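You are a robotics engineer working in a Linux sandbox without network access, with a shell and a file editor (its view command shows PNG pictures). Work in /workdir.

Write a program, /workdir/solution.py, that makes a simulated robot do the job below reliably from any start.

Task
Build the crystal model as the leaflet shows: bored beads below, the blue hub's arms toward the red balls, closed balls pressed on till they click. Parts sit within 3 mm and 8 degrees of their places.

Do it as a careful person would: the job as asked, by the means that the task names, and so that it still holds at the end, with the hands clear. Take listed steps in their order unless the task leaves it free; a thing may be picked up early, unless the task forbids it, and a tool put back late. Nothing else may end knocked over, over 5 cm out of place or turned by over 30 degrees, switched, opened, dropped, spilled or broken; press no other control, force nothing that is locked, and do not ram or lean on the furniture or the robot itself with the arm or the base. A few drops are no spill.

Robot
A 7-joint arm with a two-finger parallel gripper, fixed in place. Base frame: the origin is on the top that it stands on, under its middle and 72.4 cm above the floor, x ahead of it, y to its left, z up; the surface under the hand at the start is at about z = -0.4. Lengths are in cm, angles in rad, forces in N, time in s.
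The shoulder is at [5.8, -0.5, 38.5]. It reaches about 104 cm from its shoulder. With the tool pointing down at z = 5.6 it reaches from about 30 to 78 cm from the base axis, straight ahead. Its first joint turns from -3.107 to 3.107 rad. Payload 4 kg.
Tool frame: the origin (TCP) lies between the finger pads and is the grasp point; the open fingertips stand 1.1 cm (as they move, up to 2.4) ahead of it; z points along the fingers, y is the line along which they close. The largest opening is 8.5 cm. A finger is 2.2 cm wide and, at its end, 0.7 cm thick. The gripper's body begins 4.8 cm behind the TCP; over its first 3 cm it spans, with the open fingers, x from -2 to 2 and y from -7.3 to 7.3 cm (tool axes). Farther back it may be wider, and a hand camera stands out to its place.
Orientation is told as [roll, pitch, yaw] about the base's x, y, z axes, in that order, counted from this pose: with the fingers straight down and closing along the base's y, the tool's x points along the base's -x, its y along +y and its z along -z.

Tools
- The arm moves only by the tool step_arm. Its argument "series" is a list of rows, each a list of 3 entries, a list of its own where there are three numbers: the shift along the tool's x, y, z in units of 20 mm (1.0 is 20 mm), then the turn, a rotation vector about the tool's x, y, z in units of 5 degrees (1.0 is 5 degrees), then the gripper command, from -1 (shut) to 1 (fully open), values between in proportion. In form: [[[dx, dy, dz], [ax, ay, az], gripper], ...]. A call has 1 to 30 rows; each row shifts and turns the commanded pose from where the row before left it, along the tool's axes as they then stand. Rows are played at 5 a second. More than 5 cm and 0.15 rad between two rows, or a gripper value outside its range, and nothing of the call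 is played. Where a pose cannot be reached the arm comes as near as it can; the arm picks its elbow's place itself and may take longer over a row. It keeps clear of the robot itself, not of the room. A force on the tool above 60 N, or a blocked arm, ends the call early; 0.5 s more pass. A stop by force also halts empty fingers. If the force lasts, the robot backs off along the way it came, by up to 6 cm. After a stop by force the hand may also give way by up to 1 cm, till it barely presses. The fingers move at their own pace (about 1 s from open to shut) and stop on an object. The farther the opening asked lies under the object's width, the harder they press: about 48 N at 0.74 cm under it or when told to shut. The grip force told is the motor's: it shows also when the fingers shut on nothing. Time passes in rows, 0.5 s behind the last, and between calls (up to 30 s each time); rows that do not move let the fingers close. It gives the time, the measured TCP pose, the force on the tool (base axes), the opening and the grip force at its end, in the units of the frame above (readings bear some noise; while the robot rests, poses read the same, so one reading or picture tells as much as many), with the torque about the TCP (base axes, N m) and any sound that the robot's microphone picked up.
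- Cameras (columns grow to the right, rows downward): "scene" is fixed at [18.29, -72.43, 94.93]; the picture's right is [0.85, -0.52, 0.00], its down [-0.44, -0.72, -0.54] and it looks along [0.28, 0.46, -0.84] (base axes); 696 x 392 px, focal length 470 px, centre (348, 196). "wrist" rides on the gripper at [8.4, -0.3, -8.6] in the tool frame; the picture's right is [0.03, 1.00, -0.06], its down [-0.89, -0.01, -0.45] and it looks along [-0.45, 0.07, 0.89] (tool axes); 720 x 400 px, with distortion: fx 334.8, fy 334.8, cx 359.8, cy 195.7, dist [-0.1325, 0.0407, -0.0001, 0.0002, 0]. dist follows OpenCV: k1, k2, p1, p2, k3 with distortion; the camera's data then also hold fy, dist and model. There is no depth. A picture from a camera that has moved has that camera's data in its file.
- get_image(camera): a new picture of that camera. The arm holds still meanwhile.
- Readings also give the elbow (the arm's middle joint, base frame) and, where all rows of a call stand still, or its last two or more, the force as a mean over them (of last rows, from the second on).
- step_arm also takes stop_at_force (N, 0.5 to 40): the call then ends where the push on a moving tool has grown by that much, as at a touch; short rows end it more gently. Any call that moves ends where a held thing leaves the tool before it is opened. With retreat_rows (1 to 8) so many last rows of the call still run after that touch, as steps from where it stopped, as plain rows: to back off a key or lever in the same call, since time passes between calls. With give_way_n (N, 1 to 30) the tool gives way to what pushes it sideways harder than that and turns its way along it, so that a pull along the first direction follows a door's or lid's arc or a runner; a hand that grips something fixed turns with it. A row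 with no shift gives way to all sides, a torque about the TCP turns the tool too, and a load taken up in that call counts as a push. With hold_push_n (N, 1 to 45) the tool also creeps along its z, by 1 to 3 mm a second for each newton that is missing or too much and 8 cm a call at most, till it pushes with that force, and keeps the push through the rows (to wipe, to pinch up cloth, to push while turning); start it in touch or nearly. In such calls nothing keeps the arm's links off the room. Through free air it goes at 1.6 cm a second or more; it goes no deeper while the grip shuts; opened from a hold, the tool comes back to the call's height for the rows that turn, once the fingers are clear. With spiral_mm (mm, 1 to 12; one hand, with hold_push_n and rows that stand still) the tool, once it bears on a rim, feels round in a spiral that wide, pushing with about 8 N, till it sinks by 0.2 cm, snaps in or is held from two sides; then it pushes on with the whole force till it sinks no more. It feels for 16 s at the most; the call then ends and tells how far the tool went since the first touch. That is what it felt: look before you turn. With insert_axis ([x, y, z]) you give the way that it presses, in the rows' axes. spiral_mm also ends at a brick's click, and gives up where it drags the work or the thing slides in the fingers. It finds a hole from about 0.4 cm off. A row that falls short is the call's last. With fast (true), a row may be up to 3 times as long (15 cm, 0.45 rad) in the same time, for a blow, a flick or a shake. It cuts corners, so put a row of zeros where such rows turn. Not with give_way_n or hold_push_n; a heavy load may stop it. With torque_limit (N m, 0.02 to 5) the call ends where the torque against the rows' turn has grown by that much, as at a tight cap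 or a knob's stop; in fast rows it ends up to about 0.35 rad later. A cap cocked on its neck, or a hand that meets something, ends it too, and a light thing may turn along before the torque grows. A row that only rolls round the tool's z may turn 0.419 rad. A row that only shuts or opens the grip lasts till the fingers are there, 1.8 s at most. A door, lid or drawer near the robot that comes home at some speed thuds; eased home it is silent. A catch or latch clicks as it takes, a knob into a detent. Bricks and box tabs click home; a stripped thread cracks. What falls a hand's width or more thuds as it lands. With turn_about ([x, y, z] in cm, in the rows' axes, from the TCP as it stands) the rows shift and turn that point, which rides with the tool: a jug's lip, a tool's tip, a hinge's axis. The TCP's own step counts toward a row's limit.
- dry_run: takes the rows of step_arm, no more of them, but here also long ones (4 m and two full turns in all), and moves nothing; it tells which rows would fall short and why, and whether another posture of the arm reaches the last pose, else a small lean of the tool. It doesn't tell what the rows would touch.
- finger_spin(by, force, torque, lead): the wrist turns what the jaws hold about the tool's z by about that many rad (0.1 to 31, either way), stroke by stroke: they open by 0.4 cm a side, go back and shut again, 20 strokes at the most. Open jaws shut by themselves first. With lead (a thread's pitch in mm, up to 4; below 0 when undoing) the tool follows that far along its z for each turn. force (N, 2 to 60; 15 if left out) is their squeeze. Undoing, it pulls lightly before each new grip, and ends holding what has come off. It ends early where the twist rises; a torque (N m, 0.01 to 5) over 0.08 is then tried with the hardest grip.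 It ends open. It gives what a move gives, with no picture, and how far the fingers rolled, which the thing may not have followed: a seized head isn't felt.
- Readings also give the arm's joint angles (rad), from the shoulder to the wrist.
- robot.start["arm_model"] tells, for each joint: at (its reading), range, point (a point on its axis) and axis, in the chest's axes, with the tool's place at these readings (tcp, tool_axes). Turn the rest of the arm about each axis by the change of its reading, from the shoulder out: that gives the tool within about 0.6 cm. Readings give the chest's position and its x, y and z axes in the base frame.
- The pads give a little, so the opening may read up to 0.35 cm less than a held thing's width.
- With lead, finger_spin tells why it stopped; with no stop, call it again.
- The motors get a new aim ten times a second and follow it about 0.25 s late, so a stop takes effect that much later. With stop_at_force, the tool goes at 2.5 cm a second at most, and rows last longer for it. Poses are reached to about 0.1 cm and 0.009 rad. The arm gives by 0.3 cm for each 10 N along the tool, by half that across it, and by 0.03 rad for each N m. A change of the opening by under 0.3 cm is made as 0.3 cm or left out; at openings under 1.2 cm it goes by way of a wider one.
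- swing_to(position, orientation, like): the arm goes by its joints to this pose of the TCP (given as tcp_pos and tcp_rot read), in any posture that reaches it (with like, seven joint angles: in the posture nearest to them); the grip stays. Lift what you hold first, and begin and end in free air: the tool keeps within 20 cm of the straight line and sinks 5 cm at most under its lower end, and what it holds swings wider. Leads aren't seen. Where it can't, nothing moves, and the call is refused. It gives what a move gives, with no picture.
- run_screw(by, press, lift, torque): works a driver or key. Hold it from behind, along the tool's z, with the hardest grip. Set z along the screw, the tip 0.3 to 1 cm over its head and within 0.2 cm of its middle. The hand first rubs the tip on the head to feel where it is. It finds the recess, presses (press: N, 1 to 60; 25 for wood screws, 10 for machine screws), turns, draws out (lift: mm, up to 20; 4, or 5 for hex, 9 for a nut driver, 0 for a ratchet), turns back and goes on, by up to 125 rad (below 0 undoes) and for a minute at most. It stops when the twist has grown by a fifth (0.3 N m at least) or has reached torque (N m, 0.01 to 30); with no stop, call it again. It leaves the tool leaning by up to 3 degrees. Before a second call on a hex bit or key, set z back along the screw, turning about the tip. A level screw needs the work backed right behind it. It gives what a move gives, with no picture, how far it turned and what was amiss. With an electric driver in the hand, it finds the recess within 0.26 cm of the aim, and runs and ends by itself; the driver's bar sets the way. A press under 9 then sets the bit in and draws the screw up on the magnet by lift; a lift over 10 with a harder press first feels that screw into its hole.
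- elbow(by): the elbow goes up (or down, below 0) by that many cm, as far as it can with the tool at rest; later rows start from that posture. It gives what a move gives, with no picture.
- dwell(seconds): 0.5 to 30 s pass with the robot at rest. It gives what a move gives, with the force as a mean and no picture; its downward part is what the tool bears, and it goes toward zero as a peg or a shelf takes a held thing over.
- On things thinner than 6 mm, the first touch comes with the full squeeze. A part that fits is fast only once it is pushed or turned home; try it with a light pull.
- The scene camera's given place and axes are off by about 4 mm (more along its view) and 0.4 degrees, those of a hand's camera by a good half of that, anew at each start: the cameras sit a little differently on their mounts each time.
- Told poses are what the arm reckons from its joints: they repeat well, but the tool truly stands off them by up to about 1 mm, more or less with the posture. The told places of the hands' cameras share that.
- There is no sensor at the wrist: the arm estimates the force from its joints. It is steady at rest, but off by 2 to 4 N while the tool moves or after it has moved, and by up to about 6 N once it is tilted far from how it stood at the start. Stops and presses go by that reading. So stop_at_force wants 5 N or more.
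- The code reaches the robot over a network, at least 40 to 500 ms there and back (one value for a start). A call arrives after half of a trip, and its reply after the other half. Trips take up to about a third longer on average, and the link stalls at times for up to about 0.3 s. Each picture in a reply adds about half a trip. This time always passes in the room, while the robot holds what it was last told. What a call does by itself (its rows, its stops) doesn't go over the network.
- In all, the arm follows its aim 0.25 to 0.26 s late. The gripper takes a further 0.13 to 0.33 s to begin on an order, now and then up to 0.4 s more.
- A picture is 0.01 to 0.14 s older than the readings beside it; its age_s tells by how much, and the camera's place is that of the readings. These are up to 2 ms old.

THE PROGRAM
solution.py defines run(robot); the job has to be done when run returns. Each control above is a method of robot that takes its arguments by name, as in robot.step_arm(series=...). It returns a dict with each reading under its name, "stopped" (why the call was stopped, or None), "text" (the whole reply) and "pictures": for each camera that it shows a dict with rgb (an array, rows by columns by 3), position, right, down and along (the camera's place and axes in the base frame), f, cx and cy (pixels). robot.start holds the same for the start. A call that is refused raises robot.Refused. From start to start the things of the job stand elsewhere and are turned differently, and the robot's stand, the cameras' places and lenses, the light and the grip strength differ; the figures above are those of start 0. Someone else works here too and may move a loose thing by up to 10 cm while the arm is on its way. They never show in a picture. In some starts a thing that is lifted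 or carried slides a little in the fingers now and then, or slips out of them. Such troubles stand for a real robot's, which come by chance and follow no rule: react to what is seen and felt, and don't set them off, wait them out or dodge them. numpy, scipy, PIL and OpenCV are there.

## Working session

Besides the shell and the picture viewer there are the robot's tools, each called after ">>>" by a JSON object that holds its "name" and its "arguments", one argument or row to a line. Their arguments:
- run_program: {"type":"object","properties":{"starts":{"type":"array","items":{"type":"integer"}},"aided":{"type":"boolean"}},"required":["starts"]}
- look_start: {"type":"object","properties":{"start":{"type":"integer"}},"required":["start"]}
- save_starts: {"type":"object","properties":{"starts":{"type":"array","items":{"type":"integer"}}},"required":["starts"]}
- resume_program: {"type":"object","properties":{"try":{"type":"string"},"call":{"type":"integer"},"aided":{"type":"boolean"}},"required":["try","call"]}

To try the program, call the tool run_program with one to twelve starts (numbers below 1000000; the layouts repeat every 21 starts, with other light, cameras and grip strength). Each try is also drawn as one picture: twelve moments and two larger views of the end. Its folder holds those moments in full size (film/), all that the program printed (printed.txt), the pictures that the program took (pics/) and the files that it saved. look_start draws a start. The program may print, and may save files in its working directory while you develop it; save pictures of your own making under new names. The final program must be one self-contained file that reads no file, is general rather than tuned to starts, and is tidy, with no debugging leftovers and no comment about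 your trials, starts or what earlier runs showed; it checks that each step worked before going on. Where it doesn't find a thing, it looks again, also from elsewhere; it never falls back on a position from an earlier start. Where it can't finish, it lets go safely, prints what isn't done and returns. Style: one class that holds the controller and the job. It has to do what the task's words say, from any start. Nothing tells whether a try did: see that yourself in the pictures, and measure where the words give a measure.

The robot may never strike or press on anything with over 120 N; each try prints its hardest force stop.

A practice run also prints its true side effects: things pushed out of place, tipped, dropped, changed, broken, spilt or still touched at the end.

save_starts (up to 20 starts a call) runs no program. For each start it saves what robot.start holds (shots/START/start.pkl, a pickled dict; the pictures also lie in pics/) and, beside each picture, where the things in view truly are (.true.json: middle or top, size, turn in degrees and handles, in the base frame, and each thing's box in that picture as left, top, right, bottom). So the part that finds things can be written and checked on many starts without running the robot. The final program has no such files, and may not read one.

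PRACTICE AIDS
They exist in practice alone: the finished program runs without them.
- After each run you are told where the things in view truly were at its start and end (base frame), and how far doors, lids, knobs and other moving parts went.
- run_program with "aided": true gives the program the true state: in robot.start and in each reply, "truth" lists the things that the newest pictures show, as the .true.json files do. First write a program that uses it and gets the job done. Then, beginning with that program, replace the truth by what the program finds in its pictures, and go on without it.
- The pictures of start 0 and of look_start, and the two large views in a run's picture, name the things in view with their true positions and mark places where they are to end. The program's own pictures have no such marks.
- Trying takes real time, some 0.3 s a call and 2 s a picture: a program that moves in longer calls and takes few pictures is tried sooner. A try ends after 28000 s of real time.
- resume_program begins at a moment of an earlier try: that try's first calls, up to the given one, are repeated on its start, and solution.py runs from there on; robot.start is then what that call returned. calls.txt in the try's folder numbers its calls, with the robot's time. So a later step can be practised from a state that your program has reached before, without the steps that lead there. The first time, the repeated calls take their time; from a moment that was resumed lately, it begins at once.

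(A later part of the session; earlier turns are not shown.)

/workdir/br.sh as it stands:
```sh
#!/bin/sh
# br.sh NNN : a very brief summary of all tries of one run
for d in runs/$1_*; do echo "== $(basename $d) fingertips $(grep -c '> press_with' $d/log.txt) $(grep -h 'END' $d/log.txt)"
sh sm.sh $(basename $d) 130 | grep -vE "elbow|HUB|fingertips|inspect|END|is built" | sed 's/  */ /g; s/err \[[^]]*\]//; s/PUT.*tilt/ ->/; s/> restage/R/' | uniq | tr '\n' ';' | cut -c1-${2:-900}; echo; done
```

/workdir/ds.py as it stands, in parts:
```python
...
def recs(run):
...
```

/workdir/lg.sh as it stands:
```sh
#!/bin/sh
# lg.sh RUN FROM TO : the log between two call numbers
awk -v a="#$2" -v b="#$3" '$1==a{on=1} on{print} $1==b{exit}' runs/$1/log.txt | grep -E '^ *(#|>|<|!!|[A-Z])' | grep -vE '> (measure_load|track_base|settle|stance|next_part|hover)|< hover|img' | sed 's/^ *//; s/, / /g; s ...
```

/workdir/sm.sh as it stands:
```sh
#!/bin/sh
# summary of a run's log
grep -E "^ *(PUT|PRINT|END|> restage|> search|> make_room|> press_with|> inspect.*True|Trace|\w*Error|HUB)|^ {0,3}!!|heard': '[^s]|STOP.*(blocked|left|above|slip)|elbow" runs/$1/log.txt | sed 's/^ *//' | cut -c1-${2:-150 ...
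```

>>> {"name": "run_program", "arguments": {
  "starts": [308,309,310,311,312,313,314,315,316,317,318,319],
  "aided": true
}}

```text
start 308: the program ran to its end; ended at 827 s after 591 calls; force stops 0; side effects: none; picture: runs/027_start308/film.png
truly, at the start (base frame, cm): crystal model base middle [53.0, 6.9, 7.0], turned 41.0 degrees; green bead middle [53.4, -8.8, 1.4], turned 45.0 degrees; green bead middle [32.5, -10.5, 2.6], turned 87.0 degrees; green bead middle [44.2, -13.5, 1.4], turned 169.0 degrees; green bead middle [80.0, 28.6, 2.6], turned -109.0 degrees; red bead middle [41.8, 16.1, 1.2], turned -76.0 degrees; blue hub middle [60.1, 27.5, 2.1], turned -9.0 degrees; green ball middle [37.3, 4.6, 2.7], turned 137.0 degrees; green ball middle [39.0, -17.9, 1.5], turned 125.0 degrees; green ball middle [71.4, 30.1, 2.7], turned -6.0 degrees; green ball middle [81.9, 39.3, 1.5], turned -111.0 degrees; red ball middle [30.3, 6.9, 1.3], turned -141.0 degrees; red ball middle [32.3, -15.1, 2.5], turned 6.0 degrees; red ball middle [91.6, 22.3, 1.3], turned -144.0 degrees; red ball middle [62.9, 16.9, 2.5], turned 155.0 degrees; red ball middle [74.9, 12.4, 1.3], turned -109.0 degrees
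truly, at the end (base frame, cm): crystal model base middle [53.0, 6.9, 7.0], turned 41.0 degrees; green bead middle [53.5, 13.9, 4.2], turned 91.0 degrees; green bead middle [52.5, -0.1, 4.2], turned 113.0 degrees; green bead middle [45.9, 7.4, 4.2], turned -151.0 degrees; green bead middle [60.0, 6.4, 4.2], turned -124.0 degrees; red bead middle [53.0, 6.9, 4.2], turned -99.0 degrees; blue hub middle [53.0, 6.9, 9.2], turned -49.0 degrees; green ball middle [45.9, 7.4, 14.3], turned 139.0 degrees; green ball middle [53.5, 14.0, 14.3], turned 169.0 degrees; green ball middle [52.5, -0.1, 14.3], turned -31.0 degrees; green ball middle [60.0, 6.4, 14.3], turned -135.0 degrees; red ball middle [49.2, 3.7, 9.3], turned -147.0 degrees; red ball middle [56.3, 3.2, 9.3], turned 92.0 degrees; red ball middle [53.0, 6.9, 14.3], turned -64.0 degrees; red ball middle [56.8, 10.2, 9.3], turned 82.0 degrees; red ball middle [49.7, 10.7, 9.3], turned -96.0 degrees
The model is built.

start 309: the program ran to its end; ended at 658 s after 506 calls; force stops 0; side effects: none; picture: runs/027_start309/film.png
truly, at the start (base frame, cm): crystal model base middle [55.1, -21.5, 6.8], turned -73.0 degrees; green bead middle [35.9, -15.8, 2.4], turned 24.0 degrees; green bead middle [42.3, -21.2, 1.2], turned 178.0 degrees; green bead middle [34.2, -9.4, 1.2], turned -43.0 degrees; green bead middle [89.6, -21.7, 1.2], turned 119.0 degrees; red bead middle [24.5, -9.6, 0.9], turned 14.0 degrees; blue hub middle [95.8, -11.1, 3.2], turned 6.0 degrees; green ball middle [16.6, -34.0, 1.2], turned -79.0 degrees; green ball middle [42.5, -26.6, 1.2], turned 1.0 degrees; green ball middle [66.3, -3.1, 1.2], turned -122.0 degrees; green ball middle [72.2, -13.5, 2.4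], turned 65.0 degrees; red ball middle [25.5, -32.7, 1.0], turned -133.0 degrees; red ball middle [59.5, -5.5, 1.0], turned 50.0 degrees; red ball middle [54.1, -7.7, 1.0], turned -122.0 degrees; red ball middle [75.2, -2.6, 1.0], turned 8.0 degrees; red ball middle [21.0, -20.7, 2.2], turned -149.0 degrees
truly, at the end (base frame, cm): crystal model base middle [55.1, -21.5, 6.8], turned -73.0 degrees; green bead middle [48.9, -18.2, 4.0], turned 29.0 degrees; green bead middle [58.4, -15.3, 4.0], turned -150.0 degrees; green bead middle [51.7, -27.7, 4.0], turned -50.0 degrees; green bead middle [61.3, -24.8, 4.0], turned 25.0 degrees; red bead middle [55.1, -21.5, 4.0], turned 6.0 degrees; blue hub middle [55.1, -21.6, 8.9], turned -74.0 degrees; green ball middle [61.3, -24.9, 14.1], turned -30.0 degrees; green ball middle [58.5, -15.3, 14.1], turned 23.0 degrees; green ball middle [51.8, -27.8, 14.1], turned -151.0 degrees; green ball middle [48.9, -18.2, 14.1], turned 57.0 degrees; red ball middle [56.6, -26.3, 9.1], turned -114.0 degrees; red ball middle [53.7, -16.7, 9.1], turned 13.0 degrees; red ball middle [59.9, -20.1, 9.1], turned -125.0 degrees; red ball middle [50.3, -23.0, 9.1], turned -51.0 degrees; red ball middle [55.1, -21.5, 14.1], turned -116.0 degrees
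The model is built.

start 310: the program ran to its end; ended at 689 s after 474 calls; force stops 0; side effects: none; picture: runs/027_start310/film.png
truly, at the start (base frame, cm): crystal model base middle [36.0, -23.6, 6.4], turned -6.0 degrees; green bead middle [2.5, -35.0, 0.7], turned -78.0 degrees; green bead middle [17.9, -13.3, 0.7], turned 19.0 degrees; green bead middle [17.3, -30.8, 1.9], turned 102.0 degrees; green bead middle [46.9, -39.9, 0.7], turned -47.0 degrees; red bead middle [15.0, -23.2, 1.7], turned 18.0 degrees; blue hub middle [59.2, -29.4, 4.0], turned 34.0 degrees; green ball middle [-5.4, -21.9, 0.8], turned 86.0 degrees; green ball middle [40.5, -37.3, 0.8], turned 36.0 degrees; green ball middle [49.8, -26.3, 2.0], turned 63.0 degrees; green ball middle [76.2, -33.1, 0.8], turned -114.0 degrees; red ball middle [32.1, -36.0, 0.6], turned 24.0 degrees; red ball middle [71.0, -20.2, 1.8], turned 123.0 degrees; red ball middle [78.5, -27.2, 0.6], turned -10.0 degrees; red ball middle [63.9, -19.6, 1.8], turned 2.0 degrees; peg board middle [62.0, -25.5, 0.9], turned -8.0 degrees
truly, at the end (base frame, cm): crystal model base middle [35.9, -23.5, 6.4], turned -5.0 degrees; green bead middle [41.4, -19.1, 3.6], turned -15.0 degrees; green bead middle [40.4, -29.0, 3.6], turned 24.0 degrees; green bead middle [30.5, -28.0, 3.6], turned 126.0 degrees; green bead middle [31.4, -18.1, 3.6], turned -31.0 degrees; red bead middle [35.9, -23.6, 3.6], turned 80.0 degrees; blue hub middle [36.0, -23.6, 8.5], turned -6.0 degrees; green ball middle [41.4, -19.0, 13.6], turned 179.0 degrees; green ball middle [30.5, -28.0, 13.6], turned 32.0 degrees; green ball middle [31.4, -18.1, 13.6], turned 55.0 degrees; green ball middle [40.4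, -29.0, 13.6], turned -129.0 degrees; red ball middle [36.4, -18.6, 8.6], turned 5.0 degrees; red ball middle [40.9, -24.0, 8.6], turned 143.0 degrees; red ball middle [35.9, -23.5, 13.6], turned -26.0 degrees; red ball middle [31.0, -23.1, 8.6], turned -9.0 degrees; red ball middle [35.5, -28.5, 8.6], turned -145.0 degrees
The model is built.

start 311: the program ran to its end; ended at 704 s after 584 calls; force stops 0; side effects: none; picture: runs/027_start311/film.png
truly, at the start (base frame, cm): crystal model base middle [27.9, 34.9, 6.7], turned 91.0 degrees; green bead middle [41.0, 27.2, 1.1], turned 81.0 degrees; green bead middle [40.8, 6.9, 1.1], turned 134.0 degrees; green bead middle [38.3, -3.4, 1.1], turned 60.0 degrees; green bead middle [27.9, 5.7, 2.3], turned 10.0 degrees; red bead middle [15.7, 17.7, 0.8], turned 95.0 degrees; blue hub middle [45.0, 54.3, 3.1], turned 80.0 degrees; green ball middle [28.4, 48.9, 2.3], turned -113.0 degrees; green ball middle [39.5, 17.4, 1.1], turned 147.0 degrees; green ball middle [33.5, 78.3, 1.1], turned 29.0 degrees; green ball middle [44.4, 45.1, 1.1], turned 144.0 degrees; red ball middle [20.1, 51.3, 2.1], turned 57.0 degrees; red ball middle [39.3, 11.2, 0.9], turned -171.0 degrees; red ball middle [41.1, 34.4, 0.9], turned -122.0 degrees; red ball middle [20.8, 18.7, 2.1], turned -76.0 degrees; red ball middle [38.9, 65.5, 0.9], turned -67.0 degrees
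truly, at the end (base frame, cm): crystal model base middle [27.9, 34.9, 6.7], turned 91.0 degrees; green bead middle [32.8, 40.0, 3.9], turned 92.0 degrees; green bead middle [23.0, 29.9, 3.9], turned 178.0 degrees; green bead middle [33.0, 30.0, 3.9], turned 141.0 degrees; green bead middle [22.9, 39.9, 3.9], turned 60.0 degrees; red bead middle [27.9, 34.9, 3.9], turned 103.0 degrees; blue hub middle [27.8, 34.9, 8.8], turned 91.0 degrees; green ball middle [32.8, 40.0, 13.9], turned -122.0 degrees; green ball middle [23.0, 29.8, 13.9], turned 178.0 degrees; green ball middle [33.0, 30.0, 13.9], turned -20.0 degrees; green ball middle [22.8, 39.8, 13.9], turned 169.0 degrees; red ball middle [27.8, 39.9, 9.0], turned 46.0 degrees; red ball middle [27.9, 34.9, 14.0], turned -44.0 degrees; red ball middle [32.9, 35.0, 9.0], turned -137.0 degrees; red ball middle [22.9, 34.8, 9.0], turned -58.0 degrees; red ball middle [28.0, 29.9, 9.0], turned 178.0 degrees
The model is built.

start 312: the program ran to its end; ended at 3818 s after 2887 calls; force stops 0; side effects: xt green bead2 on the floor; picture: runs/027_start312/film.png
truly, at the start (base frame, cm): crystal model base middle [38.5, -5.0, 7.0], turned -47.0 degrees; green bead middle [43.0, 17.5, 2.5], turned -179.0 degrees; green bead middle [20.5, -28.3, 1.3], turned 90.0 degrees; green bead middle [9.2, -34.2, 2.5], turned 63.0 degrees; green bead middle [28.6, 13.4, 1.3], turned 171.0 degrees; red bead middle [24.5, 3.0, 1.1], turned 38.0 degrees; blue hub middle [42.4, 30.4, 4.6], turned 69.0 degrees; green ball middle [55.0, 27.7, 2.6], turned -155.0 degrees; green ball middle [6.1, -14.9, 1.4], turned 117.0 degrees; green ball middle [63.9, 23.4, 1.4], turned 135.0 degrees; green ball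 middle [12.9, -28.5, 2.6], turned -83.0 degrees; red ball middle [17.5, -5.1, 1.2], turned 31.0 degrees; red ball middle [34.2, -18.6, 1.2], turned -164.0 degrees; red ball middle [60.4, 34.1, 1.2], turned 128.0 degrees; red ball middle [15.4, -18.7, 2.4], turned 143.0 degrees; red ball middle [57.0, 12.4, 1.2], turned -61.0 degrees
truly, at the end (base frame, cm): crystal model base middle [38.5, -5.0, 7.0], turned -47.0 degrees; green bead middle [31.5, -4.7, 4.2], turned 139.0 degrees; green bead middle [38.2, -12.0, 4.2], turned 109.0 degrees; green bead middle [79.0, -48.1, -70.7], turned -150.0 degrees; green bead middle [38.7, 2.0, 4.2], turned 169.0 degrees; red bead middle [38.5, -5.0, 4.2], turned -19.0 degrees; blue hub middle [42.4, 30.4, 4.6], turned 69.0 degrees; green ball middle [55.0, 27.7, 2.6], turned -155.0 degrees; green ball middle [6.1, -14.9, 1.4], turned 117.0 degrees; green ball middle [63.9, 23.4, 1.4], turned 135.0 degrees; green ball middle [12.9, -28.5, 2.6], turned -83.0 degrees; red ball middle [17.5, -5.1, 1.2], turned 31.0 degrees; red ball middle [34.2, -18.6, 1.2], turned -164.0 degrees; red ball middle [60.4, 34.1, 1.2], turned 128.0 degrees; red ball middle [15.4, -18.7, 2.4], turned 143.0 degrees; red ball middle [57.0, 12.4, 1.2], turned -61.0 degrees
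Not done: 47.21942687578138 is not a number from -40 to 40; no green bead on the rod at (5

start 313: the program ran to its end; ended at 685 s after 528 calls; force stops 0; side effects: none; picture: runs/027_start313/film.png
truly, at the start (base frame, cm): crystal model base middle [48.5, -7.8, 6.5], turned 22.0 degrees; green bead middle [39.2, -14.6, 0.9], turned -151.0 degrees; green bead middle [19.6, -29.9, 0.9], turned 115.0 degrees; green bead middle [29.9, -3.5, 0.9], turned -67.0 degrees; green bead middle [70.0, -18.0, 0.9], turned -147.0 degrees; red bead middle [25.0, -29.0, 0.6], turned 54.0 degrees; blue hub middle [76.0, -4.2, 4.1], turned 146.0 degrees; green ball middle [8.5, -25.0, 0.9], turned 45.0 degrees; green ball middle [54.0, -21.4, 0.9], turned -124.0 degrees; green ball middle [64.1, 5.5, 0.9], turned 17.0 degrees; green ball middle [38.4, 1.6, 0.9], turned -147.0 degrees; red ball middle [34.8, -22.2, 1.9], turned -125.0 degrees; red ball middle [23.3, -17.9, 1.9], turned -117.0 degrees; red ball middle [64.6, -8.7, 1.9], turned -124.0 degrees; red ball middle [77.9, -12.2, 1.9], turned 179.0 degrees; red ball middle [85.5, -10.6, 1.9], turned 11.0 degrees
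truly, at the end (base frame, cm): crystal model base middle [48.5, -7.8, 6.5], turned 22.0 degrees; green bead middle [51.3, -1.4, 3.7], turned -104.0 degrees; green bead middle [55.0, -10.6, 3.7], turned 179.0 degrees; green bead middle [42.0, -5.0, 3.7], turned -69.0 degrees; green bead middle [45.7, -14.3, 3.7], turned -131.0 degrees; red bead middle [48.6, -7.8, 3.7], turned 91.0 degrees; blue hub middle [48.5, -7.8, 8.6], turned 111.0 degrees; green ball middle [55.0, -10.6, 13.7], turned 121.0 degrees; green ball middle [42.0, -5.0, 13.7], turned -116.0 degrees; green ball middle [45.7, -14.3, 13.7], turned -18.0 degrees; green ball middle [51.3, -1.3, 13.7], turned -152.0 degrees; red ball middle [46.7, -3.2, 8.8], turned 6.0 degrees; red ball middle [43.9, -9.7, 8.8], turned -63.0 degrees; red ball middle [53.2, -6.0, 8.8], turned -121.0 degrees; red ball middle [50.4, -12.5, 8.8], turned -147.0 degrees; red ball middle [48.5, -7.8, 13.8], turned 7.0 degrees
The model is built.

start 314: the program ran to its end; ended at 813 s after 692 calls; force stops 0; side effects: none; picture: runs/027_start314/film.png
truly, at the start (base frame, cm): crystal model base middle [41.1, -23.3, 6.3], turned 98.0 degrees; green bead middle [45.7, -9.5, 0.6], turned 111.0 degrees; green bead middle [1.7, -26.9, 0.6], turned 37.0 degrees; green bead middle [16.5, -22.2, 1.8], turned -82.0 degrees; green bead middle [83.9, -9.5, 0.6], turned -45.0 degrees; red bead middle [21.2, -32.0, 0.4], turned 123.0 degrees; blue hub middle [83.5, -19.1, 2.6], turned -156.0 degrees; green ball middle [23.3, -15.7, 1.9], turned 123.0 degrees; green ball middle [15.7, -32.6, 0.7], turned 8.0 degrees; green ball middle [55.0, -6.3, 0.7], turned 49.0 degrees; green ball middle [52.5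, -20.1, 0.7], turned -83.0 degrees; red ball middle [22.5, -35.6, 0.5], turned 5.0 degrees; red ball middle [8.3, -36.0, 0.5], turned -133.0 degrees; red ball middle [67.1, -27.8, 0.5], turned 55.0 degrees; red ball middle [61.3, -26.0, 0.5], turned 102.0 degrees; red ball middle [55.7, -26.6, 0.5], turned -25.0 degrees
truly, at the end (base frame, cm): crystal model base middle [41.0, -23.3, 6.3], turned 98.0 degrees; green bead middle [45.4, -17.7, 3.4], turned 81.0 degrees; green bead middle [36.8, -29.0, 3.4], turned 83.0 degrees; green bead middle [35.4, -19.1, 3.4], turned -55.0 degrees; green bead middle [46.7, -27.5, 3.4], turned 106.0 degrees; red bead middle [41.0, -23.3, 3.4], turned 127.0 degrees; blue hub middle [41.1, -23.3, 8.4], turned -173.0 degrees; green ball middle [35.4, -19.0, 13.5], turned 131.0 degrees; green ball middle [46.7, -27.6, 13.5], turned 43.0 degrees; green ball middle [36.8, -28.9, 13.5], turned 12.0 degrees; green ball middle [45.3, -17.7, 13.5], turned -87.0 degrees; red ball middle [36.1, -24.0, 8.5], turned 49.0 degrees; red ball middle [41.0, -23.3, 13.5], turned -75.0 degrees; red ball middle [41.7, -28.3, 8.5], turned 33.0 degrees; red ball middle [40.4, -18.3, 8.5], turned 73.0 degrees; red ball middle [46.0, -22.6, 8.5], turned -48.0 degrees
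The model is built.

start 315: the program ran to its end; ended at 904 s after 592 calls; force stops 0; side effects: none; picture: runs/027_start315/film.png
truly, at the start (base frame, cm): crystal model base middle [48.7, -30.7, 6.8], turned 172.0 degrees; green bead middle [20.6, -17.0, 2.3], turned 86.0 degrees; green bead middle [33.2, -37.7, 1.1], turned 2.0 degrees; green bead middle [65.2, -26.6, 2.3], turned 82.0 degrees; green bead middle [96.4, -27.3, 1.1], turned 148.0 degrees; red bead middle [13.2, -39.9, 0.9], turned 87.0 degrees; blue hub middle [91.6, -22.3, 3.2], turned 5.0 degrees; green ball middle [25.9, -30.8, 2.4], turned -135.0 degrees; green ball middle [7.6, -23.6, 2.4], turned -45.0 degrees; green ball middle [70.0, -18.0, 1.2], turned -81.0 degrees; green ball middle [62.4, -35.4, 1.2], turned 13.0 degrees; red ball middle [29.8, -12.4, 1.0], turned -34.0 degrees; red ball middle [20.9, -22.2, 2.2], turned -12.0 degrees; red ball middle [27.7, -25.7, 2.2], turned -93.0 degrees; red ball middle [74.2, -22.3, 2.2], turned -93.0 degrees; red ball middle [67.8, -36.9, 1.0], turned -149.0 degrees
truly, at the end (base frame, cm): crystal model base middle [48.6, -30.7, 6.8], turned 172.0 degrees; green bead middle [52.8, -36.3, 4.0], turned 99.0 degrees; green bead middle [44.4, -25.0, 4.0], turned 30.0 degrees; green bead middle [42.9, -34.9, 4.0], turned 87.0 degrees; green bead middle [54.3, -26.4, 4.0], turned -44.0 degrees; red bead middle [48.6, -30.7, 4.0], turned 137.0 degrees; blue hub middle [48.6, -30.7, 8.9], turned -10.0 degrees; green ball middle [43.0, -34.9, 14.0], turned -123.0 degrees; green ball middle [54.3, -26.5, 14.0], turned 11.0 degrees; green ball middle [52.9, -36.4, 14.0], turned -104.0 degrees; green ball middle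 [44.4, -25.0, 14.0], turned 11.0 degrees; red ball middle [47.9, -35.7, 9.0], turned -76.0 degrees; red ball middle [48.6, -30.7, 14.0], turned 3.0 degrees; red ball middle [43.7, -30.0, 9.0], turned -147.0 degrees; red ball middle [53.6, -31.4, 9.0], turned -47.0 degrees; red ball middle [49.3, -25.8, 9.0], turned -125.0 degrees
The model is built.

start 316: the program ran to its end; ended at 688 s after 586 calls; force stops 0; side effects: none; picture: runs/027_start316/film.png
truly, at the start (base frame, cm): crystal model base middle [37.0, -28.3, 6.4], turned -6.0 degrees; green bead middle [11.6, -32.4, 0.7], turned 131.0 degrees; green bead middle [20.3, -22.1, 1.9], turned -47.0 degrees; green bead middle [27.5, -40.3, 0.7], turned 73.0 degrees; green bead middle [38.5, -40.6, 0.7], turned -156.0 degrees; red bead middle [5.7, -39.5, 0.5], turned 177.0 degrees; blue hub middle [55.3, -43.5, 2.8], turned -98.0 degrees; green ball middle [0.0, -26.6, 2.0], turned 145.0 degrees; green ball middle [6.7, -16.6, 2.0], turned 118.0 degrees; green ball middle [47.1, -33.4, 0.8], turned -86.0 degrees; green ball middle [71.5, -42.2, 0.8], turned -180.0 degrees; red ball middle [15.2, -16.7, 1.8], turned -119.0 degrees; red ball middle [0.8, -37.2, 0.6], turned -165.0 degrees; red ball middle [79.6, -33.6, 0.6], turned 82.0 degrees; red ball middle [58.9, -37.2, 1.8], turned -142.0 degrees; red ball middle [54.4, -19.9, 0.6], turned 63.0 degrees
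truly, at the end (base frame, cm): crystal model base middle [36.9, -28.3, 6.4], turned -7.0 degrees; green bead middle [42.5, -23.9, 3.6], turned -174.0 degrees; green bead middle [41.3, -33.8, 3.6], turned -72.0 degrees; green bead middle [31.4, -32.7, 3.6], turned 105.0 degrees; green bead middle [32.5, -22.8, 3.6], turned -144.0 degrees; red bead middle [37.0, -28.4, 3.6], turned -159.0 degrees; blue hub middle [36.9, -28.4, 8.5], turned -96.0 degrees; green ball middle [32.5, -22.8, 13.6], turned -152.0 degrees; green ball middle [31.4, -32.7, 13.6], turned -178.0 degrees; green ball middle [42.5, -23.9, 13.6], turned -154.0 degrees; green ball middle [41.3, -33.9, 13.6], turned -155.0 degrees; red ball middle [36.9, -28.3, 13.6], turned -130.0 degrees; red ball middle [36.4, -33.3, 8.6], turned -136.0 degrees; red ball middle [41.9, -28.9, 8.6], turned 62.0 degrees; red ball middle [32.0, -27.8, 8.6], turned -89.0 degrees; red ball middle [37.5, -23.4, 8.6], turned 63.0 degrees
The model is built.

start 317: the program ran to its end; ended at 1100 s after 635 calls; force stops 0; side effects: none; picture: runs/027_start317/film.png
truly, at the start (base frame, cm): crystal model base middle [31.6, -31.1, 6.6], turned -21.0 degrees; green bead middle [-8.8, -23.4, 1.0], turned 77.0 degrees; green bead middle [15.8, -17.4, 1.0], turned -45.0 degrees; green bead middle [26.4, -43.8, 1.0], turned -124.0 degrees; green bead middle [68.8, -51.8, 1.0], turned -130.0 degrees; red bead middle [1.0, -26.1, 2.0], turned -70.0 degrees; blue hub middle [48.6, -49.9, 3.0], turned 87.0 degrees; green ball middle [12.1, -41.7, 1.0], turned -148.0 degrees; green ball middle [-8.2, -35.3, 1.0], turned -48.0 degrees; green ball middle [70.3, -31.1, 1.0], turned -79.0 degrees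; green ball middle [59.0, -50.3, 1.0], turned -30.0 degrees; red ball middle [14.5, -33.3, 2.0], turned 76.0 degrees; red ball middle [-1.0, -38.6, 0.8], turned 166.0 degrees; red ball middle [42.9, -30.4, 0.8], turned -117.0 degrees; red ball middle [62.0, -38.7, 2.0], turned 73.0 degrees; red ball middle [58.4, -34.7, 2.0], turned 68.0 degrees
truly, at the end (base frame, cm): crystal model base middle [31.6, -31.0, 6.6], turned -21.0 degrees; green bead middle [25.0, -33.8, 3.8], turned 171.0 degrees; green bead middle [28.7, -24.5, 3.8], turned -20.0 degrees; green bead middle [34.4, -37.4, 3.8], turned -141.0 degrees; green bead middle [38.1, -28.2, 3.8], turned -117.0 degrees; red bead middle [31.6, -31.0, 3.8], turned 1.0 degrees; blue hub middle [31.6, -31.0, 8.7], turned 67.0 degrees; green ball middle [28.7, -24.5, 13.9], turned -117.0 degrees; green ball middle [38.0, -28.2, 13.9], turned 25.0 degrees; green ball middle [34.4, -37.5, 13.9], turned -105.0 degrees; green ball middle [25.1, -33.8, 13.9], turned -44.0 degrees; red ball middle [33.4, -26.3, 8.9], turned 106.0 degrees; red ball middle [31.6, -31.0, 13.9], turned -167.0 degrees; red ball middle [36.2, -32.8, 8.9], turned -108.0 degrees; red ball middle [29.7, -35.7, 8.9], turned 69.0 degrees; red ball middle [26.9, -29.2, 8.9], turned 41.0 degrees
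The model is built.

start 318: the program ran to its end; ended at 400 s after 290 calls; force stops 0; side effects: none; picture: runs/027_start318/film.png
truly, at the start (base frame, cm): crystal model base middle [26.5, 28.6, 7.1], turned 102.0 degrees; green bead middle [28.8, 3.2, 2.6], turned -144.0 degrees; green bead middle [16.5, 11.1, 1.4], turned -79.0 degrees; green bead middle [39.1, -6.9, 1.4], turned -39.0 degrees; green bead middle [23.8, -3.9, 2.6], turned 104.0 degrees; red bead middle [38.9, 4.8, 1.2], turned -166.0 degrees; blue hub middle [40.6, 53.9, 3.5], turned -111.0 degrees; green ball middle [31.5, 16.8, 1.5], turned 95.0 degrees; green ball middle [39.9, 23.7, 1.5], turned 5.0 degrees; green ball middle [34.2, 52.0, 2.7], turned -73.0 degrees; green ball middle [42.2, 40.1, 1.5], turned -171.0 degrees; red ball middle [36.4, 13.0, 2.5], turned -62.0 degrees; red ball middle [23.8, 64.3, 2.5], turned 125.0 degrees; red ball middle [27.9, 73.4, 1.3], turned 4.0 degrees; red ball middle [28.7, 41.9, 2.5], turned 130.0 degrees; red ball middle [19.0, 68.0, 1.3], turned 29.0 degrees
truly, at the end (base frame, cm): crystal model base middle [26.5, 28.6, 7.1], turned 102.0 degrees; green bead middle [30.3, 34.6, 4.3], turned -116.0 degrees; green bead middle [40.9, 28.9, 1.4], turned -86.0 degrees; green bead middle [20.6, 32.4, 4.3], turned 68.0 degrees; green bead middle [23.8, -3.9, 2.6], turned 104.0 degrees; red bead middle [26.5, 28.7, 4.3], turned -142.0 degrees; blue hub middle [40.6, 53.9, 3.5], turned -111.0 degrees; green ball middle [31.5, 16.8, 1.5], turned 95.0 degrees; green ball middle [39.9, 23.7, 1.5], turned 5.0 degrees; green ball middle [31.1, 56.1, 2.7], turned -74.0 degrees; green ball middle [42.2, 40.1, 1.5], turned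 -171.0 degrees; red ball middle [36.4, 13.0, 2.5], turned -62.0 degrees; red ball middle [23.8, 64.3, 2.5], turned 125.0 degrees; red ball middle [27.9, 73.4, 1.3], turned 4.0 degrees; red ball middle [28.7, 41.9, 2.5], turned 130.0 degrees; red ball middle [19.0, 68.0, 1.3], turned 29.0 degrees
Not done: no grasp reaches a green bead; no green bead on the rod at (-5, -5); no green be

start 319: the program ran to its end; ended at 936 s after 622 calls; force stops 0; side effects: none; picture: runs/027_start319/film.png
truly, at the start (base frame, cm): crystal model base middle [59.3, -18.1, 6.4], turned 26.0 degrees; green bead middle [35.6, -29.5, 0.8], turned 23.0 degrees; green bead middle [34.3, -5.6, 0.8], turned 31.0 degrees; green bead middle [26.1, -28.8, 0.8], turned -120.0 degrees; green bead middle [58.3, -0.5, 0.8], turned 22.0 degrees; red bead middle [44.6, -27.6, 0.6], turned 26.0 degrees; blue hub middle [76.5, -14.7, 4.0], turned -158.0 degrees; green ball middle [18.9, -30.8, 0.8], turned 34.0 degrees; green ball middle [15.7, -25.3, 0.8], turned 105.0 degrees; green ball middle [94.1, -16.3, 0.8], turned -143.0 degrees; green ball middle [67.8, 0.1, 0.8], turned 58.0 degrees; red ball middle [40.1, -4.4, 0.6], turned 167.0 degrees; red ball middle [38.1, -22.1, 1.8], turned -25.0 degrees; red ball middle [74.2, -8.1, 1.8], turned -1.0 degrees; red ball middle [98.4, -7.0, 0.6], turned -62.0 degrees; red ball middle [47.8, -1.3, 0.6], turned 149.0 degrees
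truly, at the end (base frame, cm): crystal model base middle [59.3, -18.1, 6.4], turned 26.0 degrees; green bead middle [52.7, -15.8, 3.6], turned 54.0 degrees; green bead middle [66.0, -20.3, 3.6], turned 94.0 degrees; green bead middle [57.0, -24.8, 3.6], turned -115.0 degrees; green bead middle [61.6, -11.4, 3.6], turned 21.0 degrees; red bead middle [59.3, -18.1, 3.6], turned 19.0 degrees; blue hub middle [59.3, -18.1, 8.5], turned -154.0 degrees; green ball middle [52.6, -15.8, 13.7], turned 82.0 degrees; green ball middle [57.0, -24.8, 13.7], turned 149.0 degrees; green ball middle [66.0, -20.4, 13.7], turned -25.0 degrees; green ball middle [61.6, -11.4, 13.7], turned 46.0 degrees; red ball middle [59.3, -18.1, 13.7], turned 45.0 degrees; red ball middle [54.8, -20.3, 8.7], turned 7.0 degrees; red ball middle [63.8, -15.9, 8.7], turned -74.0 degrees; red ball middle [61.5, -22.6, 8.7], turned 151.0 degrees; red ball middle [57.1, -13.6, 8.7], turned -139.0 degrees
The model is built.
```

```bash
cd /workdir; sh br.sh 027 520 | grep -v '^$'
```

```text
== 027_start308 fingertips 0  END built 15 cpu 38
R <blue [60.08 27.46 2.11] n9 hole None d0 f1>; -> 61;R <blue [68.43 1.73 2.18] n2 hole None d0 f1>; -> 0;R <red [91.6 22.24 1.13] n7 hole None d0 f1>; -> 0;R <green [81.94 39.34 1.32] n7 hole None d0 f1>; -> 0;
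== 027_start309 fingertips 1  END built 15 cpu 32
R <green [ 89.63 -21.76 1.12] n5 hole 3 d0 f1>; -> 0;R <blue [ 95.9 -11.07 3.17] n2 hole None d0 f1>; -> 0;
== 027_start310 fingertips 2  END built 15 cpu 29
== 027_start311 fingertips 2  END built 15 cpu 37
R <red [39.3 11.29 0.77] n10 hole 106 d0 f1>; -> 0;R <green [33.46 78.3 0.97] n7 hole None d0 f1>; -> 0;
== 027_start312 fingertips 0  END built 4 cpu 150
#135 t180 12 [45.48, -5.0, 19.78] [0.007, -0.005, 3.03] F [-0.1, 0.0, 0.5] g 0.0 8.0 q [-0.3 0.5 -0.2 2. 0.2 0.7 -0.2] STOP s;#136 t182 1 [45.47, -5.01, 19.77] [0.007, -0.005, 3.03] F [-0.1, 0.2, 0.5] g 4.28 0.0 q {'heard': 'thud, thud'};!! a green bead did not stay in its place;> search green;!! no green bead was found;> search green;!! no green bead was found;> search green;!! no green bead was found;> search green;!! no green bead was found;> search green;!! no green bead was found;> search green;!! no green bea
== 027_start313 fingertips 4  END built 15 cpu 33
== 027_start314 fingertips 2  END built 15 cpu 41
!! a part is not where it was;R <green [85.11 -2.54 0.69] n3 hole 84 d0 f1>; -> 90;R <green [ 52.52 -12.5 0.6 ] n4 hole 84 d0 f2>; -> 180;#308 t409 11 [64.01, -20.6, 15.33] [-0.004, 0.278, 3.091] F [-0.2, 0.9, 0.8] g 0.0 30.9 q [-0.5 0.8 -0.2 1.5 0.2 0.5 0.2] STO;!! a part slipped out of the fingers;> search blue;R <blue [ 68.24 -19.55 2.56] n5 hole None d0 f1>; -> 0;
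== 027_start315 fingertips 0  END built 15 cpu 35
R <green [ 96.27 -27.25 1.14] n6 hole 88 d0 f1>;> make_room <green [ 96.27 -27.25 1.14] n6 hole 88 d0 f1>;R <blue [ 91.46 -22.2 3.19] n3 hole None d0 f0>; -> 0;!! no grasp reaches a green bead;R <green [ 96.32 -27.25 1.12] n9 hole 88 d0 f2>; -> 90;R <green [ 62.52 -17.57 1.16] n7 hole 86 d0 f3>;PUT <green [ 60.15 -17.58 0.92] n1 hole 3 d0 f3> ;
== 027_start316 fingertips 0  END built 15 cpu 46
R <red [ 79.63 -33.65 0.38] n4 hole None d0 f1>; -> 0;R <red [ 15.23 -16.66 1.5 ] n2 hole None d0 f1>; -> 0;R <green [ 6.75 -16.71 1.85] n9 hole None d0 f1>; -> 0;R <green [ 71.61 -42.27 0.59] n8 hole None d0 f1>; -> 0;!! a part does not show well enough;R <green [ 47.2 -33.43 0.66] n9 hole 74 d0 f1>; -> 58;R <green [ 15.76 -40.48 0.64] n2 hole 118 d0 f2>; -> 0;
== 027_start317 fingertips 0  END built 15 cpu 35
R <green [ 68.85 -51.71 1. ] n3 hole 4 d0 f1>; -> 0;!! a red ball does not go on its rod; -> 61;R <red [ 43.02 -30.4 0.94] n10 hole 54 d0 f1>; -> 71;R <red [ 27.36 -44.82 0.75] n2 hole 101 d0 f2>; -> 0;R <red [ 2.38 -37.41 0.81] n10 hole 114 d0 f2>; -> 0;
== 027_start318 fingertips 0  END built 3 cpu 42
R <green [16.42 11.21 1.24] n6 hole 2 d0 f1>;#80 t121 4 [42.06, 34.04, 9.9] [-0.002, -0.423, -2.529] F [1.9, 0.7, 0.0] g 0.0 23.8 q STOP stopped in row 4: the held thing left;!! a part slipped out of the fingers;R <green [23.79 -3.79 2.5 ] n5 hole 2 d0 f1>;> make_room <green [23.79 -3.79 2.5 ] n5 hole 2 d0 f1>;R <green [39.08 -6.88 1.34] n8 hole 4 d0 f0>;!! no grasp reaches a green bead;R <green [23.77 -3.83 2.52] n7 hole 3 d0 f2>;> make_room <green [23.77 -3.83 2.52] n7 hole 3 d0 f2>;!! no grasp reaches a green be
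== 027_start319 fingertips 1  END built 15 cpu 36
R <green [34.32 -5.62 0.74] n9 hole 85 d0 f1>; -> 180;!! a part is not where it was;R <red [98.38 -7.05 0.59] n5 hole None d0 f1>; -> 0;R <red [44.28 -0.82 0.66] n4 hole 32 d0 f1>; -> 71;R <red [ 42.47 -27.48 0.64] n5 hole 106 d0 f2>; -> 0;R <green [ 94.07 -16.32 0.82] n8 hole None d0 f1>; -> 0;
```

```bash
cd /workdir; python - <<'E'
from ds import *
R=recs('runs/027_start312'); last=None
for r in R:
    if not r.truth: continue
    cur=[(t['centre'],t['tilt']) for t in r.truth if t['name']=='green bead']
    if cur!=last: print(r.n,r.stack[-2:],r.p,[c for c in cur if not last or c not in last])
    last=cur
    if r.n>400: break
E
```

```text
3 ['survey'] [53.66 25.7  33.05] [([43.0, 17.5, 2.5], 0), ([20.5, -28.3, 1.3], 0), ([9.2, -34.2, 2.5], 0), ([28.6, 13.4, 1.3], 0)]
76 ['thread', 'hover'] [38.74  2.11 20.  ] [([38.7, 2.1, 18.8], 1)]
79 ['add', 'thread'] [38.73  2.18 15.84] [([38.7, 2.1, 14.6], 1)]
83 ['add', 'view_of_seated'] [38.67  2.16 20.27] [([38.7, 2.0, 4.2], 0)]
97 ['thread', 'hover'] [31.5  -4.84 19.96] [([31.3, -4.8, 18.7], 1)]
100 ['add', 'thread'] [31.63 -4.79 15.78] [([31.4, -4.7, 14.5], 1)]
104 ['add', 'view_of_seated'] [31.61 -4.78 20.17] [([31.5, -4.7, 4.2], 0)]
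116 ['thread', 'hover'] [ 38.23 -11.93  19.84] [([38.2, -12.0, 18.6], 0)]
119 ['add', 'thread'] [ 38.23 -11.91  15.79] [([38.2, -12.0, 14.6], 0)]
123 ['add', 'view_of_seated'] [ 38.16 -11.92  20.23] [([38.2, -12.0, 4.2], 0)]
137 ['add', 'view_of_seated'] [45.47 -5.01 19.77] [([79.0, -48.1, -70.6], 108)]
141 ['view_of_seated', 'look_at'] [50.98 -1.95 16.45] [([79.0, -48.1, -70.7], 108)]
163 ['next_part', 'search'] [42.39 -2.55 17.35] []
178 ['search', 'look_at'] [ 63.06 -21.99  20.56] [([79.0, -48.1, -70.7], 108)]
184 ['search', 'look_at'] [ 31.93 -29.72  25.12] []
187 ['search', 'look_at'] [31.11 -8.8  30.78] [([79.0, -48.1, -70.7], 108)]
190 ['search', 'look_at'] [28.24  9.72 29.22] []
203 ['search', 'look_at'] [ 21.29 -31.92  28.19] [([79.0, -48.1, -70.7], 108)]
206 ['search', 'look_at'] [27.49 -3.72 25.3 ] []
209 ['search', 'look_at'] [27.04 -6.34 31.08] [([79.0, -48.1, -70.7], 108)]
216 ['search', 'look_at'] [50.69 -5.32 26.  ] []
219 ['search', 'look_at'] [52.71 22.31 31.11] [([79.0, -48.1, -70.7], 108)]
225 ['inspect', 'look_at'] [ 10.94 -18.68  16.1 ] []
246 ['search', 'look_at'] [34.57 -7.96 21.22] [([79.0, -48.1, -70.7], 108)]
249 ['search', 'look_at'] [28.19 -5.53 21.14] []
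252 ['search', 'look_at'] [ 63.67 -16.76  21.  ] [([79.0, -48.1, -70.7], 108)]
258 ['search', 'look_at'] [ 31.95 -29.69  25.13] []
261 ['search', 'look_at'] [30.96 -8.84 30.77] [([79.0, -48.1, -70.7], 108)]
264 ['search', 'look_at'] [28.17  9.62 29.12] []
277 ['search', 'look_at'] [ 21.41 -31.82  28.22] [([79.0, -48.1, -70.7], 108)]
280 ['search', 'look_at'] [27.62 -3.74 25.38] []
283 ['search', 'look_at'] [26.98 -6.32 31.01] [([79.0, -48.1, -70.7], 108)]
291 ['search', 'look_at'] [50.66 -5.35 26.05] []
294 ['search', 'look_at'] [52.68 22.26 31.12] [([79.0, -48.1, -70.7], 108)]
304 ['inspect', 'look_at'] [ 21.17 -28.83   9.88] []
324 ['search', 'look_at'] [34.54 -7.93 21.12] [([79.0, -48.1, -70.7], 108)]
330 ['search', 'look_at'] [ 31.94 -29.91  25.22] []
333 ['search', 'look_at'] [30.99 -8.87 30.75] [([79.0, -48.1, -70.7], 108)]
336 ['search', 'look_at'] [28.23  9.67 29.19] []
349 ['search', 'look_at'] [ 21.22 -31.92  28.14] [([79.0, -48.1, -70.7], 108)]
352 ['search', 'look_at'] [27.45 -3.73 25.36] []
355 ['search', 'look_at'] [27.03 -6.36 31.07] [([79.0, -48.1, -70.7], 108)]
362 ['search', 'look_at'] [50.68 -5.22 26.04] []
365 ['search', 'look_at'] [52.77 22.26 31.09] [([79.0, -48.1, -70.7], 108)]
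375 ['inspect', 'look_at'] [51.32 34.82 10.  ] []
403 ['search', 'look_at'] [ 63.09 -21.98  20.59] [([79.0, -48.1, -70.7], 108)]
```

```bash
cd /workdir; sh lg.sh 027_start312 123 137 220; echo; sh lg.sh 027_start318 70 112 170; grep -c DRY runs/027_start318/log.txt; grep DRY runs/027_start318/log.txt | head -3 | cut -c1-400
```

```text
< view_of_seated view
ADDED ('green' (-5 -5) 4.4) TRUE green bead err [0.04 0.04 0.04] yaw 109.0 tilt 0 cpu 13
> add green bead (5,-5) 4.40
> fetch green bead arr
< next_part <green [  9.3  -34.21   2.59] n6 hole 4 d0 f0>
< stance z[0. 0. 1.]
> pick <green [  9.3  -34.21   2.59] n6 hole 4 d0 f1> generator
#125 t166 10 [9.29 -34.19 9.7] [-0.002 -0.004 1.707] F [-0.3 0.3 0.9] g 4.2 0.0 q [-1.4  0.7  0.1  2.2 -0.2  0.3  0.2]  
#127 t167 1 [9.32 -34.18 9.72] [0.0 -0.004 1.7] F [0.0 0.8 0.5] g 4.8 0.1 q   
#128 t170 2 [9.34 -34.27 4.71] [0.0 -0.004 1.698] F [0.2 0.3 0.9] g 4.8 0.1 q   
#129 t171 1 [9.29 -34.23 3.73] [0.0 -0.004 1.7] F [0.7 0.2 -0.8] g 4.8 0.0 q   
#130 t172 1 [9.29 -34.22 3.74] [0.0 -0.004 1.7] F [0.8 0.3 -0.4] g 3.28 40.7 q   
#131 t173 1 [9.37 -34.15 4.7] [0.0 -0.004 1.698] F [-0.4 0.0 0.2] g 3.28 40.5 q   
#132 t175 3 [9.34 -34.17 9.62] [0.0 -0.004 1.7] F [-0.2 0.4 0.5] g 3.28 41.2 q   
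< pick True
LOAD [-0.   -0.    1.14] lean 0 TRUE green bead err [0.14 0.04 5.98] yaw 63.0 tilt 0
> thread bead (5,-5) 4.40
#134 t177 4 [9.3 -34.15 19.81] [0.0 -0.002 1.7] F [0.1 0.4 -0.5] g 3.28 40.4 q   
#135 t180 12 [45.48 -5.0 19.78] [0.007 -0.005 3.03] F [-0.1 0.0 0.5] g 0.0 8.0 q [-0.3  0.5 -0.2  2.   0.2  0.7 -0.2] STOP row 12: the held thing left the tool; the commanded pose is now the measured one {'heard': 'thud 
#136 t182 1 [45.47 -5.01 19.77] [0.007 -0.005 3.03] F [-0.1 0.2 0.5] g 4.28 0.0 q   {'heard': 'thud thud'}
!! a part slipped out of the fingers
!! a part slipped out of the fingers
> view_of_seated green (5,-5) 4.40

#71 t108 1 [18.82 11.86 8.02] [0.002 -0.419 -2.881] F [0.9 -0.4 -0.6] g 4.8 0.1 q   
#72 t111 2 [16.79 11.24 3.56] [0.002 -0.421 -2.881] F [0.7 -1.0 -0.4] g 4.8 0.1 q   
#73 t112 1 [16.87 11.28 2.56] [0.002 -0.419 -2.882] F [0.6 -0.4 -0.1] g 4.8 0.0 q   
#74 t114 1 [16.85 11.27 2.58] [0.002 -0.419 -2.882] F [0.6 -0.5 0.3] g 3.33 38.8 q   
#75 t114 1 [16.83 11.24 3.59] [0.002 -0.421 -2.882] F [1.7 -1.0 -0.7] g 3.33 38.8 q   
#76 t116 3 [18.9 11.88 8.21] [0.002 -0.419 -2.883] F [2.0 -0.8 -1.9] g 3.33 38.4 q   
< pick True
LOAD [0.08 0.   1.31] lean 24 TRUE green bead err [1.96 0.66 5.58] yaw -79.0 tilt 0
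> put_down z[-0.39 -0.11 -0.91]
#78 t118 4 [18.81 11.76 19.73] [0.002 -0.419 -2.881] F [1.7 -0.8 -1.7] g 3.33 38.9 q   
#79 t120 9 [41.99 33.94 19.79] [0.003 -0.415 -2.531] F [1.2 0.2 -0.9] g 3.33 38.9 q [ 0.7  1.  -0.2  1.1  0.1  1.5 -0.2]  
#80 t121 4 [42.06 34.04 9.9] [-0.002 -0.423 -2.529] F [1.9 0.7 0.0] g 0.0 23.8 q  STOP row 4: the held thing left the tool; the commanded pose is now the measured one {'h
#81 t123 1 [42.06 34.08 9.89] [-0.003 -0.421 -2.531] F [1.5 0.3 -0.5] g 4.16 0.0 q   
!! a part slipped out of the fingers
!! a part slipped out of the fingers
!! a part slipped out of the fingers
!! a part slipped out of the fingers
> add green bead (5,5) 4.40
> fetch green bead arr
< next_part <green [28.73  3.26  2.56] n6 hole 4 d0 f0>
< stance z[0. 0. 1.]
> pick <green [28.73  3.26  2.56] n6 hole 4 d0 f1> generator
#83 t125 4 [42.08 34.04 19.81] [-0.004 -0.419 -2.531] F [1.9 0.0 -1.1] g 4.16 0.0 q   
#84 t128 9 [29.57 3.23 19.75] [-0.002 -0.143 3.141] F [0.5 -0.8 -0.4] g 4.16 0.0 q [ 0.1  0.3 -0.   2.3 -0.   0.6 -0.1]  
#85 t129 4 [29.67 3.27 9.67] [0.0 -0.145 -3.14] F [1.1 -0.6 -0.4] g 4.16 0.2 q   
#87 t131 1 [29.64 3.28 9.64] [0.0 -0.143 -3.14] F [1.0 -0.7 -0.6] g 4.88 0.0 q   
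#88 t133 3 [28.87 3.19 4.7] [0.0 -0.143 -3.14] F [1.5 -1.6 -0.7] g 4.88 0.1 q   
#89 t134 1 [28.89 3.29 3.71] [0.0 -0.144 -3.14] F [0.4 -1.3 -1.0] g 4.88 0.1 q   
#90 t136 1 [28.92 3.29 3.74] [0.0 -0.143 -3.14] F [0.4 -1.1 -0.5] g 3.28 38.9 q   
#91 t137 1 [28.93 3.24 4.67] [0.0 -0.143 -3.14] F [0.3 -0.4 0.1] g 3.28 38.6 q   
#92 t138 3 [29.59 3.17 9.69] [0.0 -0.143 -3.142] F [0.1 -0.5 -1.7] g 3.28 38.7 q   
< pick True
LOAD [-0.03  0.    1.2 ] lean 8 TRUE green bead err [ 0.59 -0.03  5.91] yaw -144.0 tilt 0
> thread bead (5,5) 4.40
#94 t140 2 [29.6 3.25 14.75] [0.0 -0.143 -3.142] F [-0.7 -1.0 -1.7] g 3.28 38.6 q   
#95 t143 9 [30.28 34.76 19.9] [0.004 -0.145 -2.295] F [2.6 -0.4 -1.2] g 3.28 39.3 q [ 0.8  0.6 -0.2  1.7  0.1  0.9 -0.2]  
BASE [26.39 28.52 -0.26] 12.48 TRUE crystal model base err [-0.11 -0.08 -0.16] yaw 102.0 tilt 0
LOAD [-0.02  0.02  1.2 ] lean 8 TRUE green bead err [-0.03 -0.01 -0.09] yaw -96.0 tilt 0
#97 t144 1 [30.26 34.67 17.41] [0.004 -0.141 -2.295] F [1.2 -0.5 0.3] g 3.28 38.4 q   
AT [30.15 34.51 16.22] TRUE green bead err [-0.05 -0.09 -2.58] yaw -96.0 tilt 0
#98 t146 9 [30.37 34.67 15.74] [0.002 -0.141 -2.295] F [1.4 0.9 0.1] g 3.28 38.7 q   
LOAD [-0.   -0.01  1.19] lean 8 TRUE green bead err [-0.05  0.04 -0.14] yaw -96.0 tilt 0
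#100 t150 3 [30.37 34.68 9.63] [0.002 -0.14 -2.297] F [4.4 0.6 -0.3] g 3.28 38.5 q   
#101 t151 1 [30.32 34.6 9.58] [-0.007 -0.141 -2.286] F [1.2 -0.9 -0.8] g 4.24 0.0 q   
#102 t153 5 [30.32 34.63 20.1] [-0.007 -0.14 -2.286] F [0.8 -0.6 -0.2] g 4.24 0.1 q [ 0.8  0.6 -0.2  1.7  0.1  0.9 -0.2]  
> view_of_seated green (5,5) 4.40
< view_of_seated view
ADDED ('green' (5 5) 4.4) TRUE green bead err [-0.1  -0.12 -0.16] yaw -116.0 tilt 0 cpu 12
> add green bead (-5,5) 4.40
> fetch green bead arr
< next_part <green [23.79 -3.79  2.5 ] n5 hole 2 d0 f0>
< stance z[0. 0. 1.]
> pick <green [23.79 -3.79  2.5 ] n5 hole 2 d0 f1> generator
< pick False
> restage <green [23.79 -3.79  2.5 ] n5 hole 2 d0 f1>
> pick <green [23.79 -3.79  2.5 ] n5 hole 2 d0 f1> generator
< pick False
< restage False
> make_room <green [23.79 -3.79  2.5 ] n5 hole 2 d0 f1>
> inspect <green [23.79 -3.79  2.5 ] n5 hole 2 d0 f1>
> look_at [23.79 -3.79  2.5 ] 0.69 0.60 21
#104 t156 1 [30.31 34.63 20.06] [-0.007 -0.141 -2.286] F [0.7 -0.6 0.0] g 8.48 0.0 q   
#106 t159 10 [26.93 -2.2 12.71] [-0.185 -0.103 -1.74] F [0.9 -0.9 -0.2] g 8.48 0.0 q [-0.2  0.6 -0.2  2.4  0.5  0.4  0.9]  
> inspect <green [39.07 -6.86  1.34] n7 hole 3 d0 f0>
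> look_at [39.07 -6.86  1.34] 0.70 0.60 21
#109 t161 4 [42.4 -5.24 11.67] [-0.185 -0.107 -1.742] F [1.7 -0.4 -1.5] g 8.48 0.0 q   
< stance z[0. 0. 1.]
> restage <green [39.08 -6.88  1.34] n8 hole 4 d0 f0>
> pick <green [39.08 -6.88  1.34] n8 hole 4 d0 f0> generator
< pick False
< restage False
!! no grasp reaches a green bead
!! no grasp reaches a green bead
> add green bead (-5,5) 4.40
> fetch green bead arr
< next_part <green [39.08 -6.88  1.34] n8 hole 4 d0 f0>
< stance z[0. 0. 1.]
> pick <green [39.08 -6.88  1.34] n8 hole 4 d0 f1> generator
#112 t166 13 [39.05 -6.89 8.51] [0.004 0.007 2.881] F [0.9 0.1 -0.5] g 8.48 0.0 q [-0.2  0.7  0.   2.2 -0.1  0.2  0.1]  
0
```

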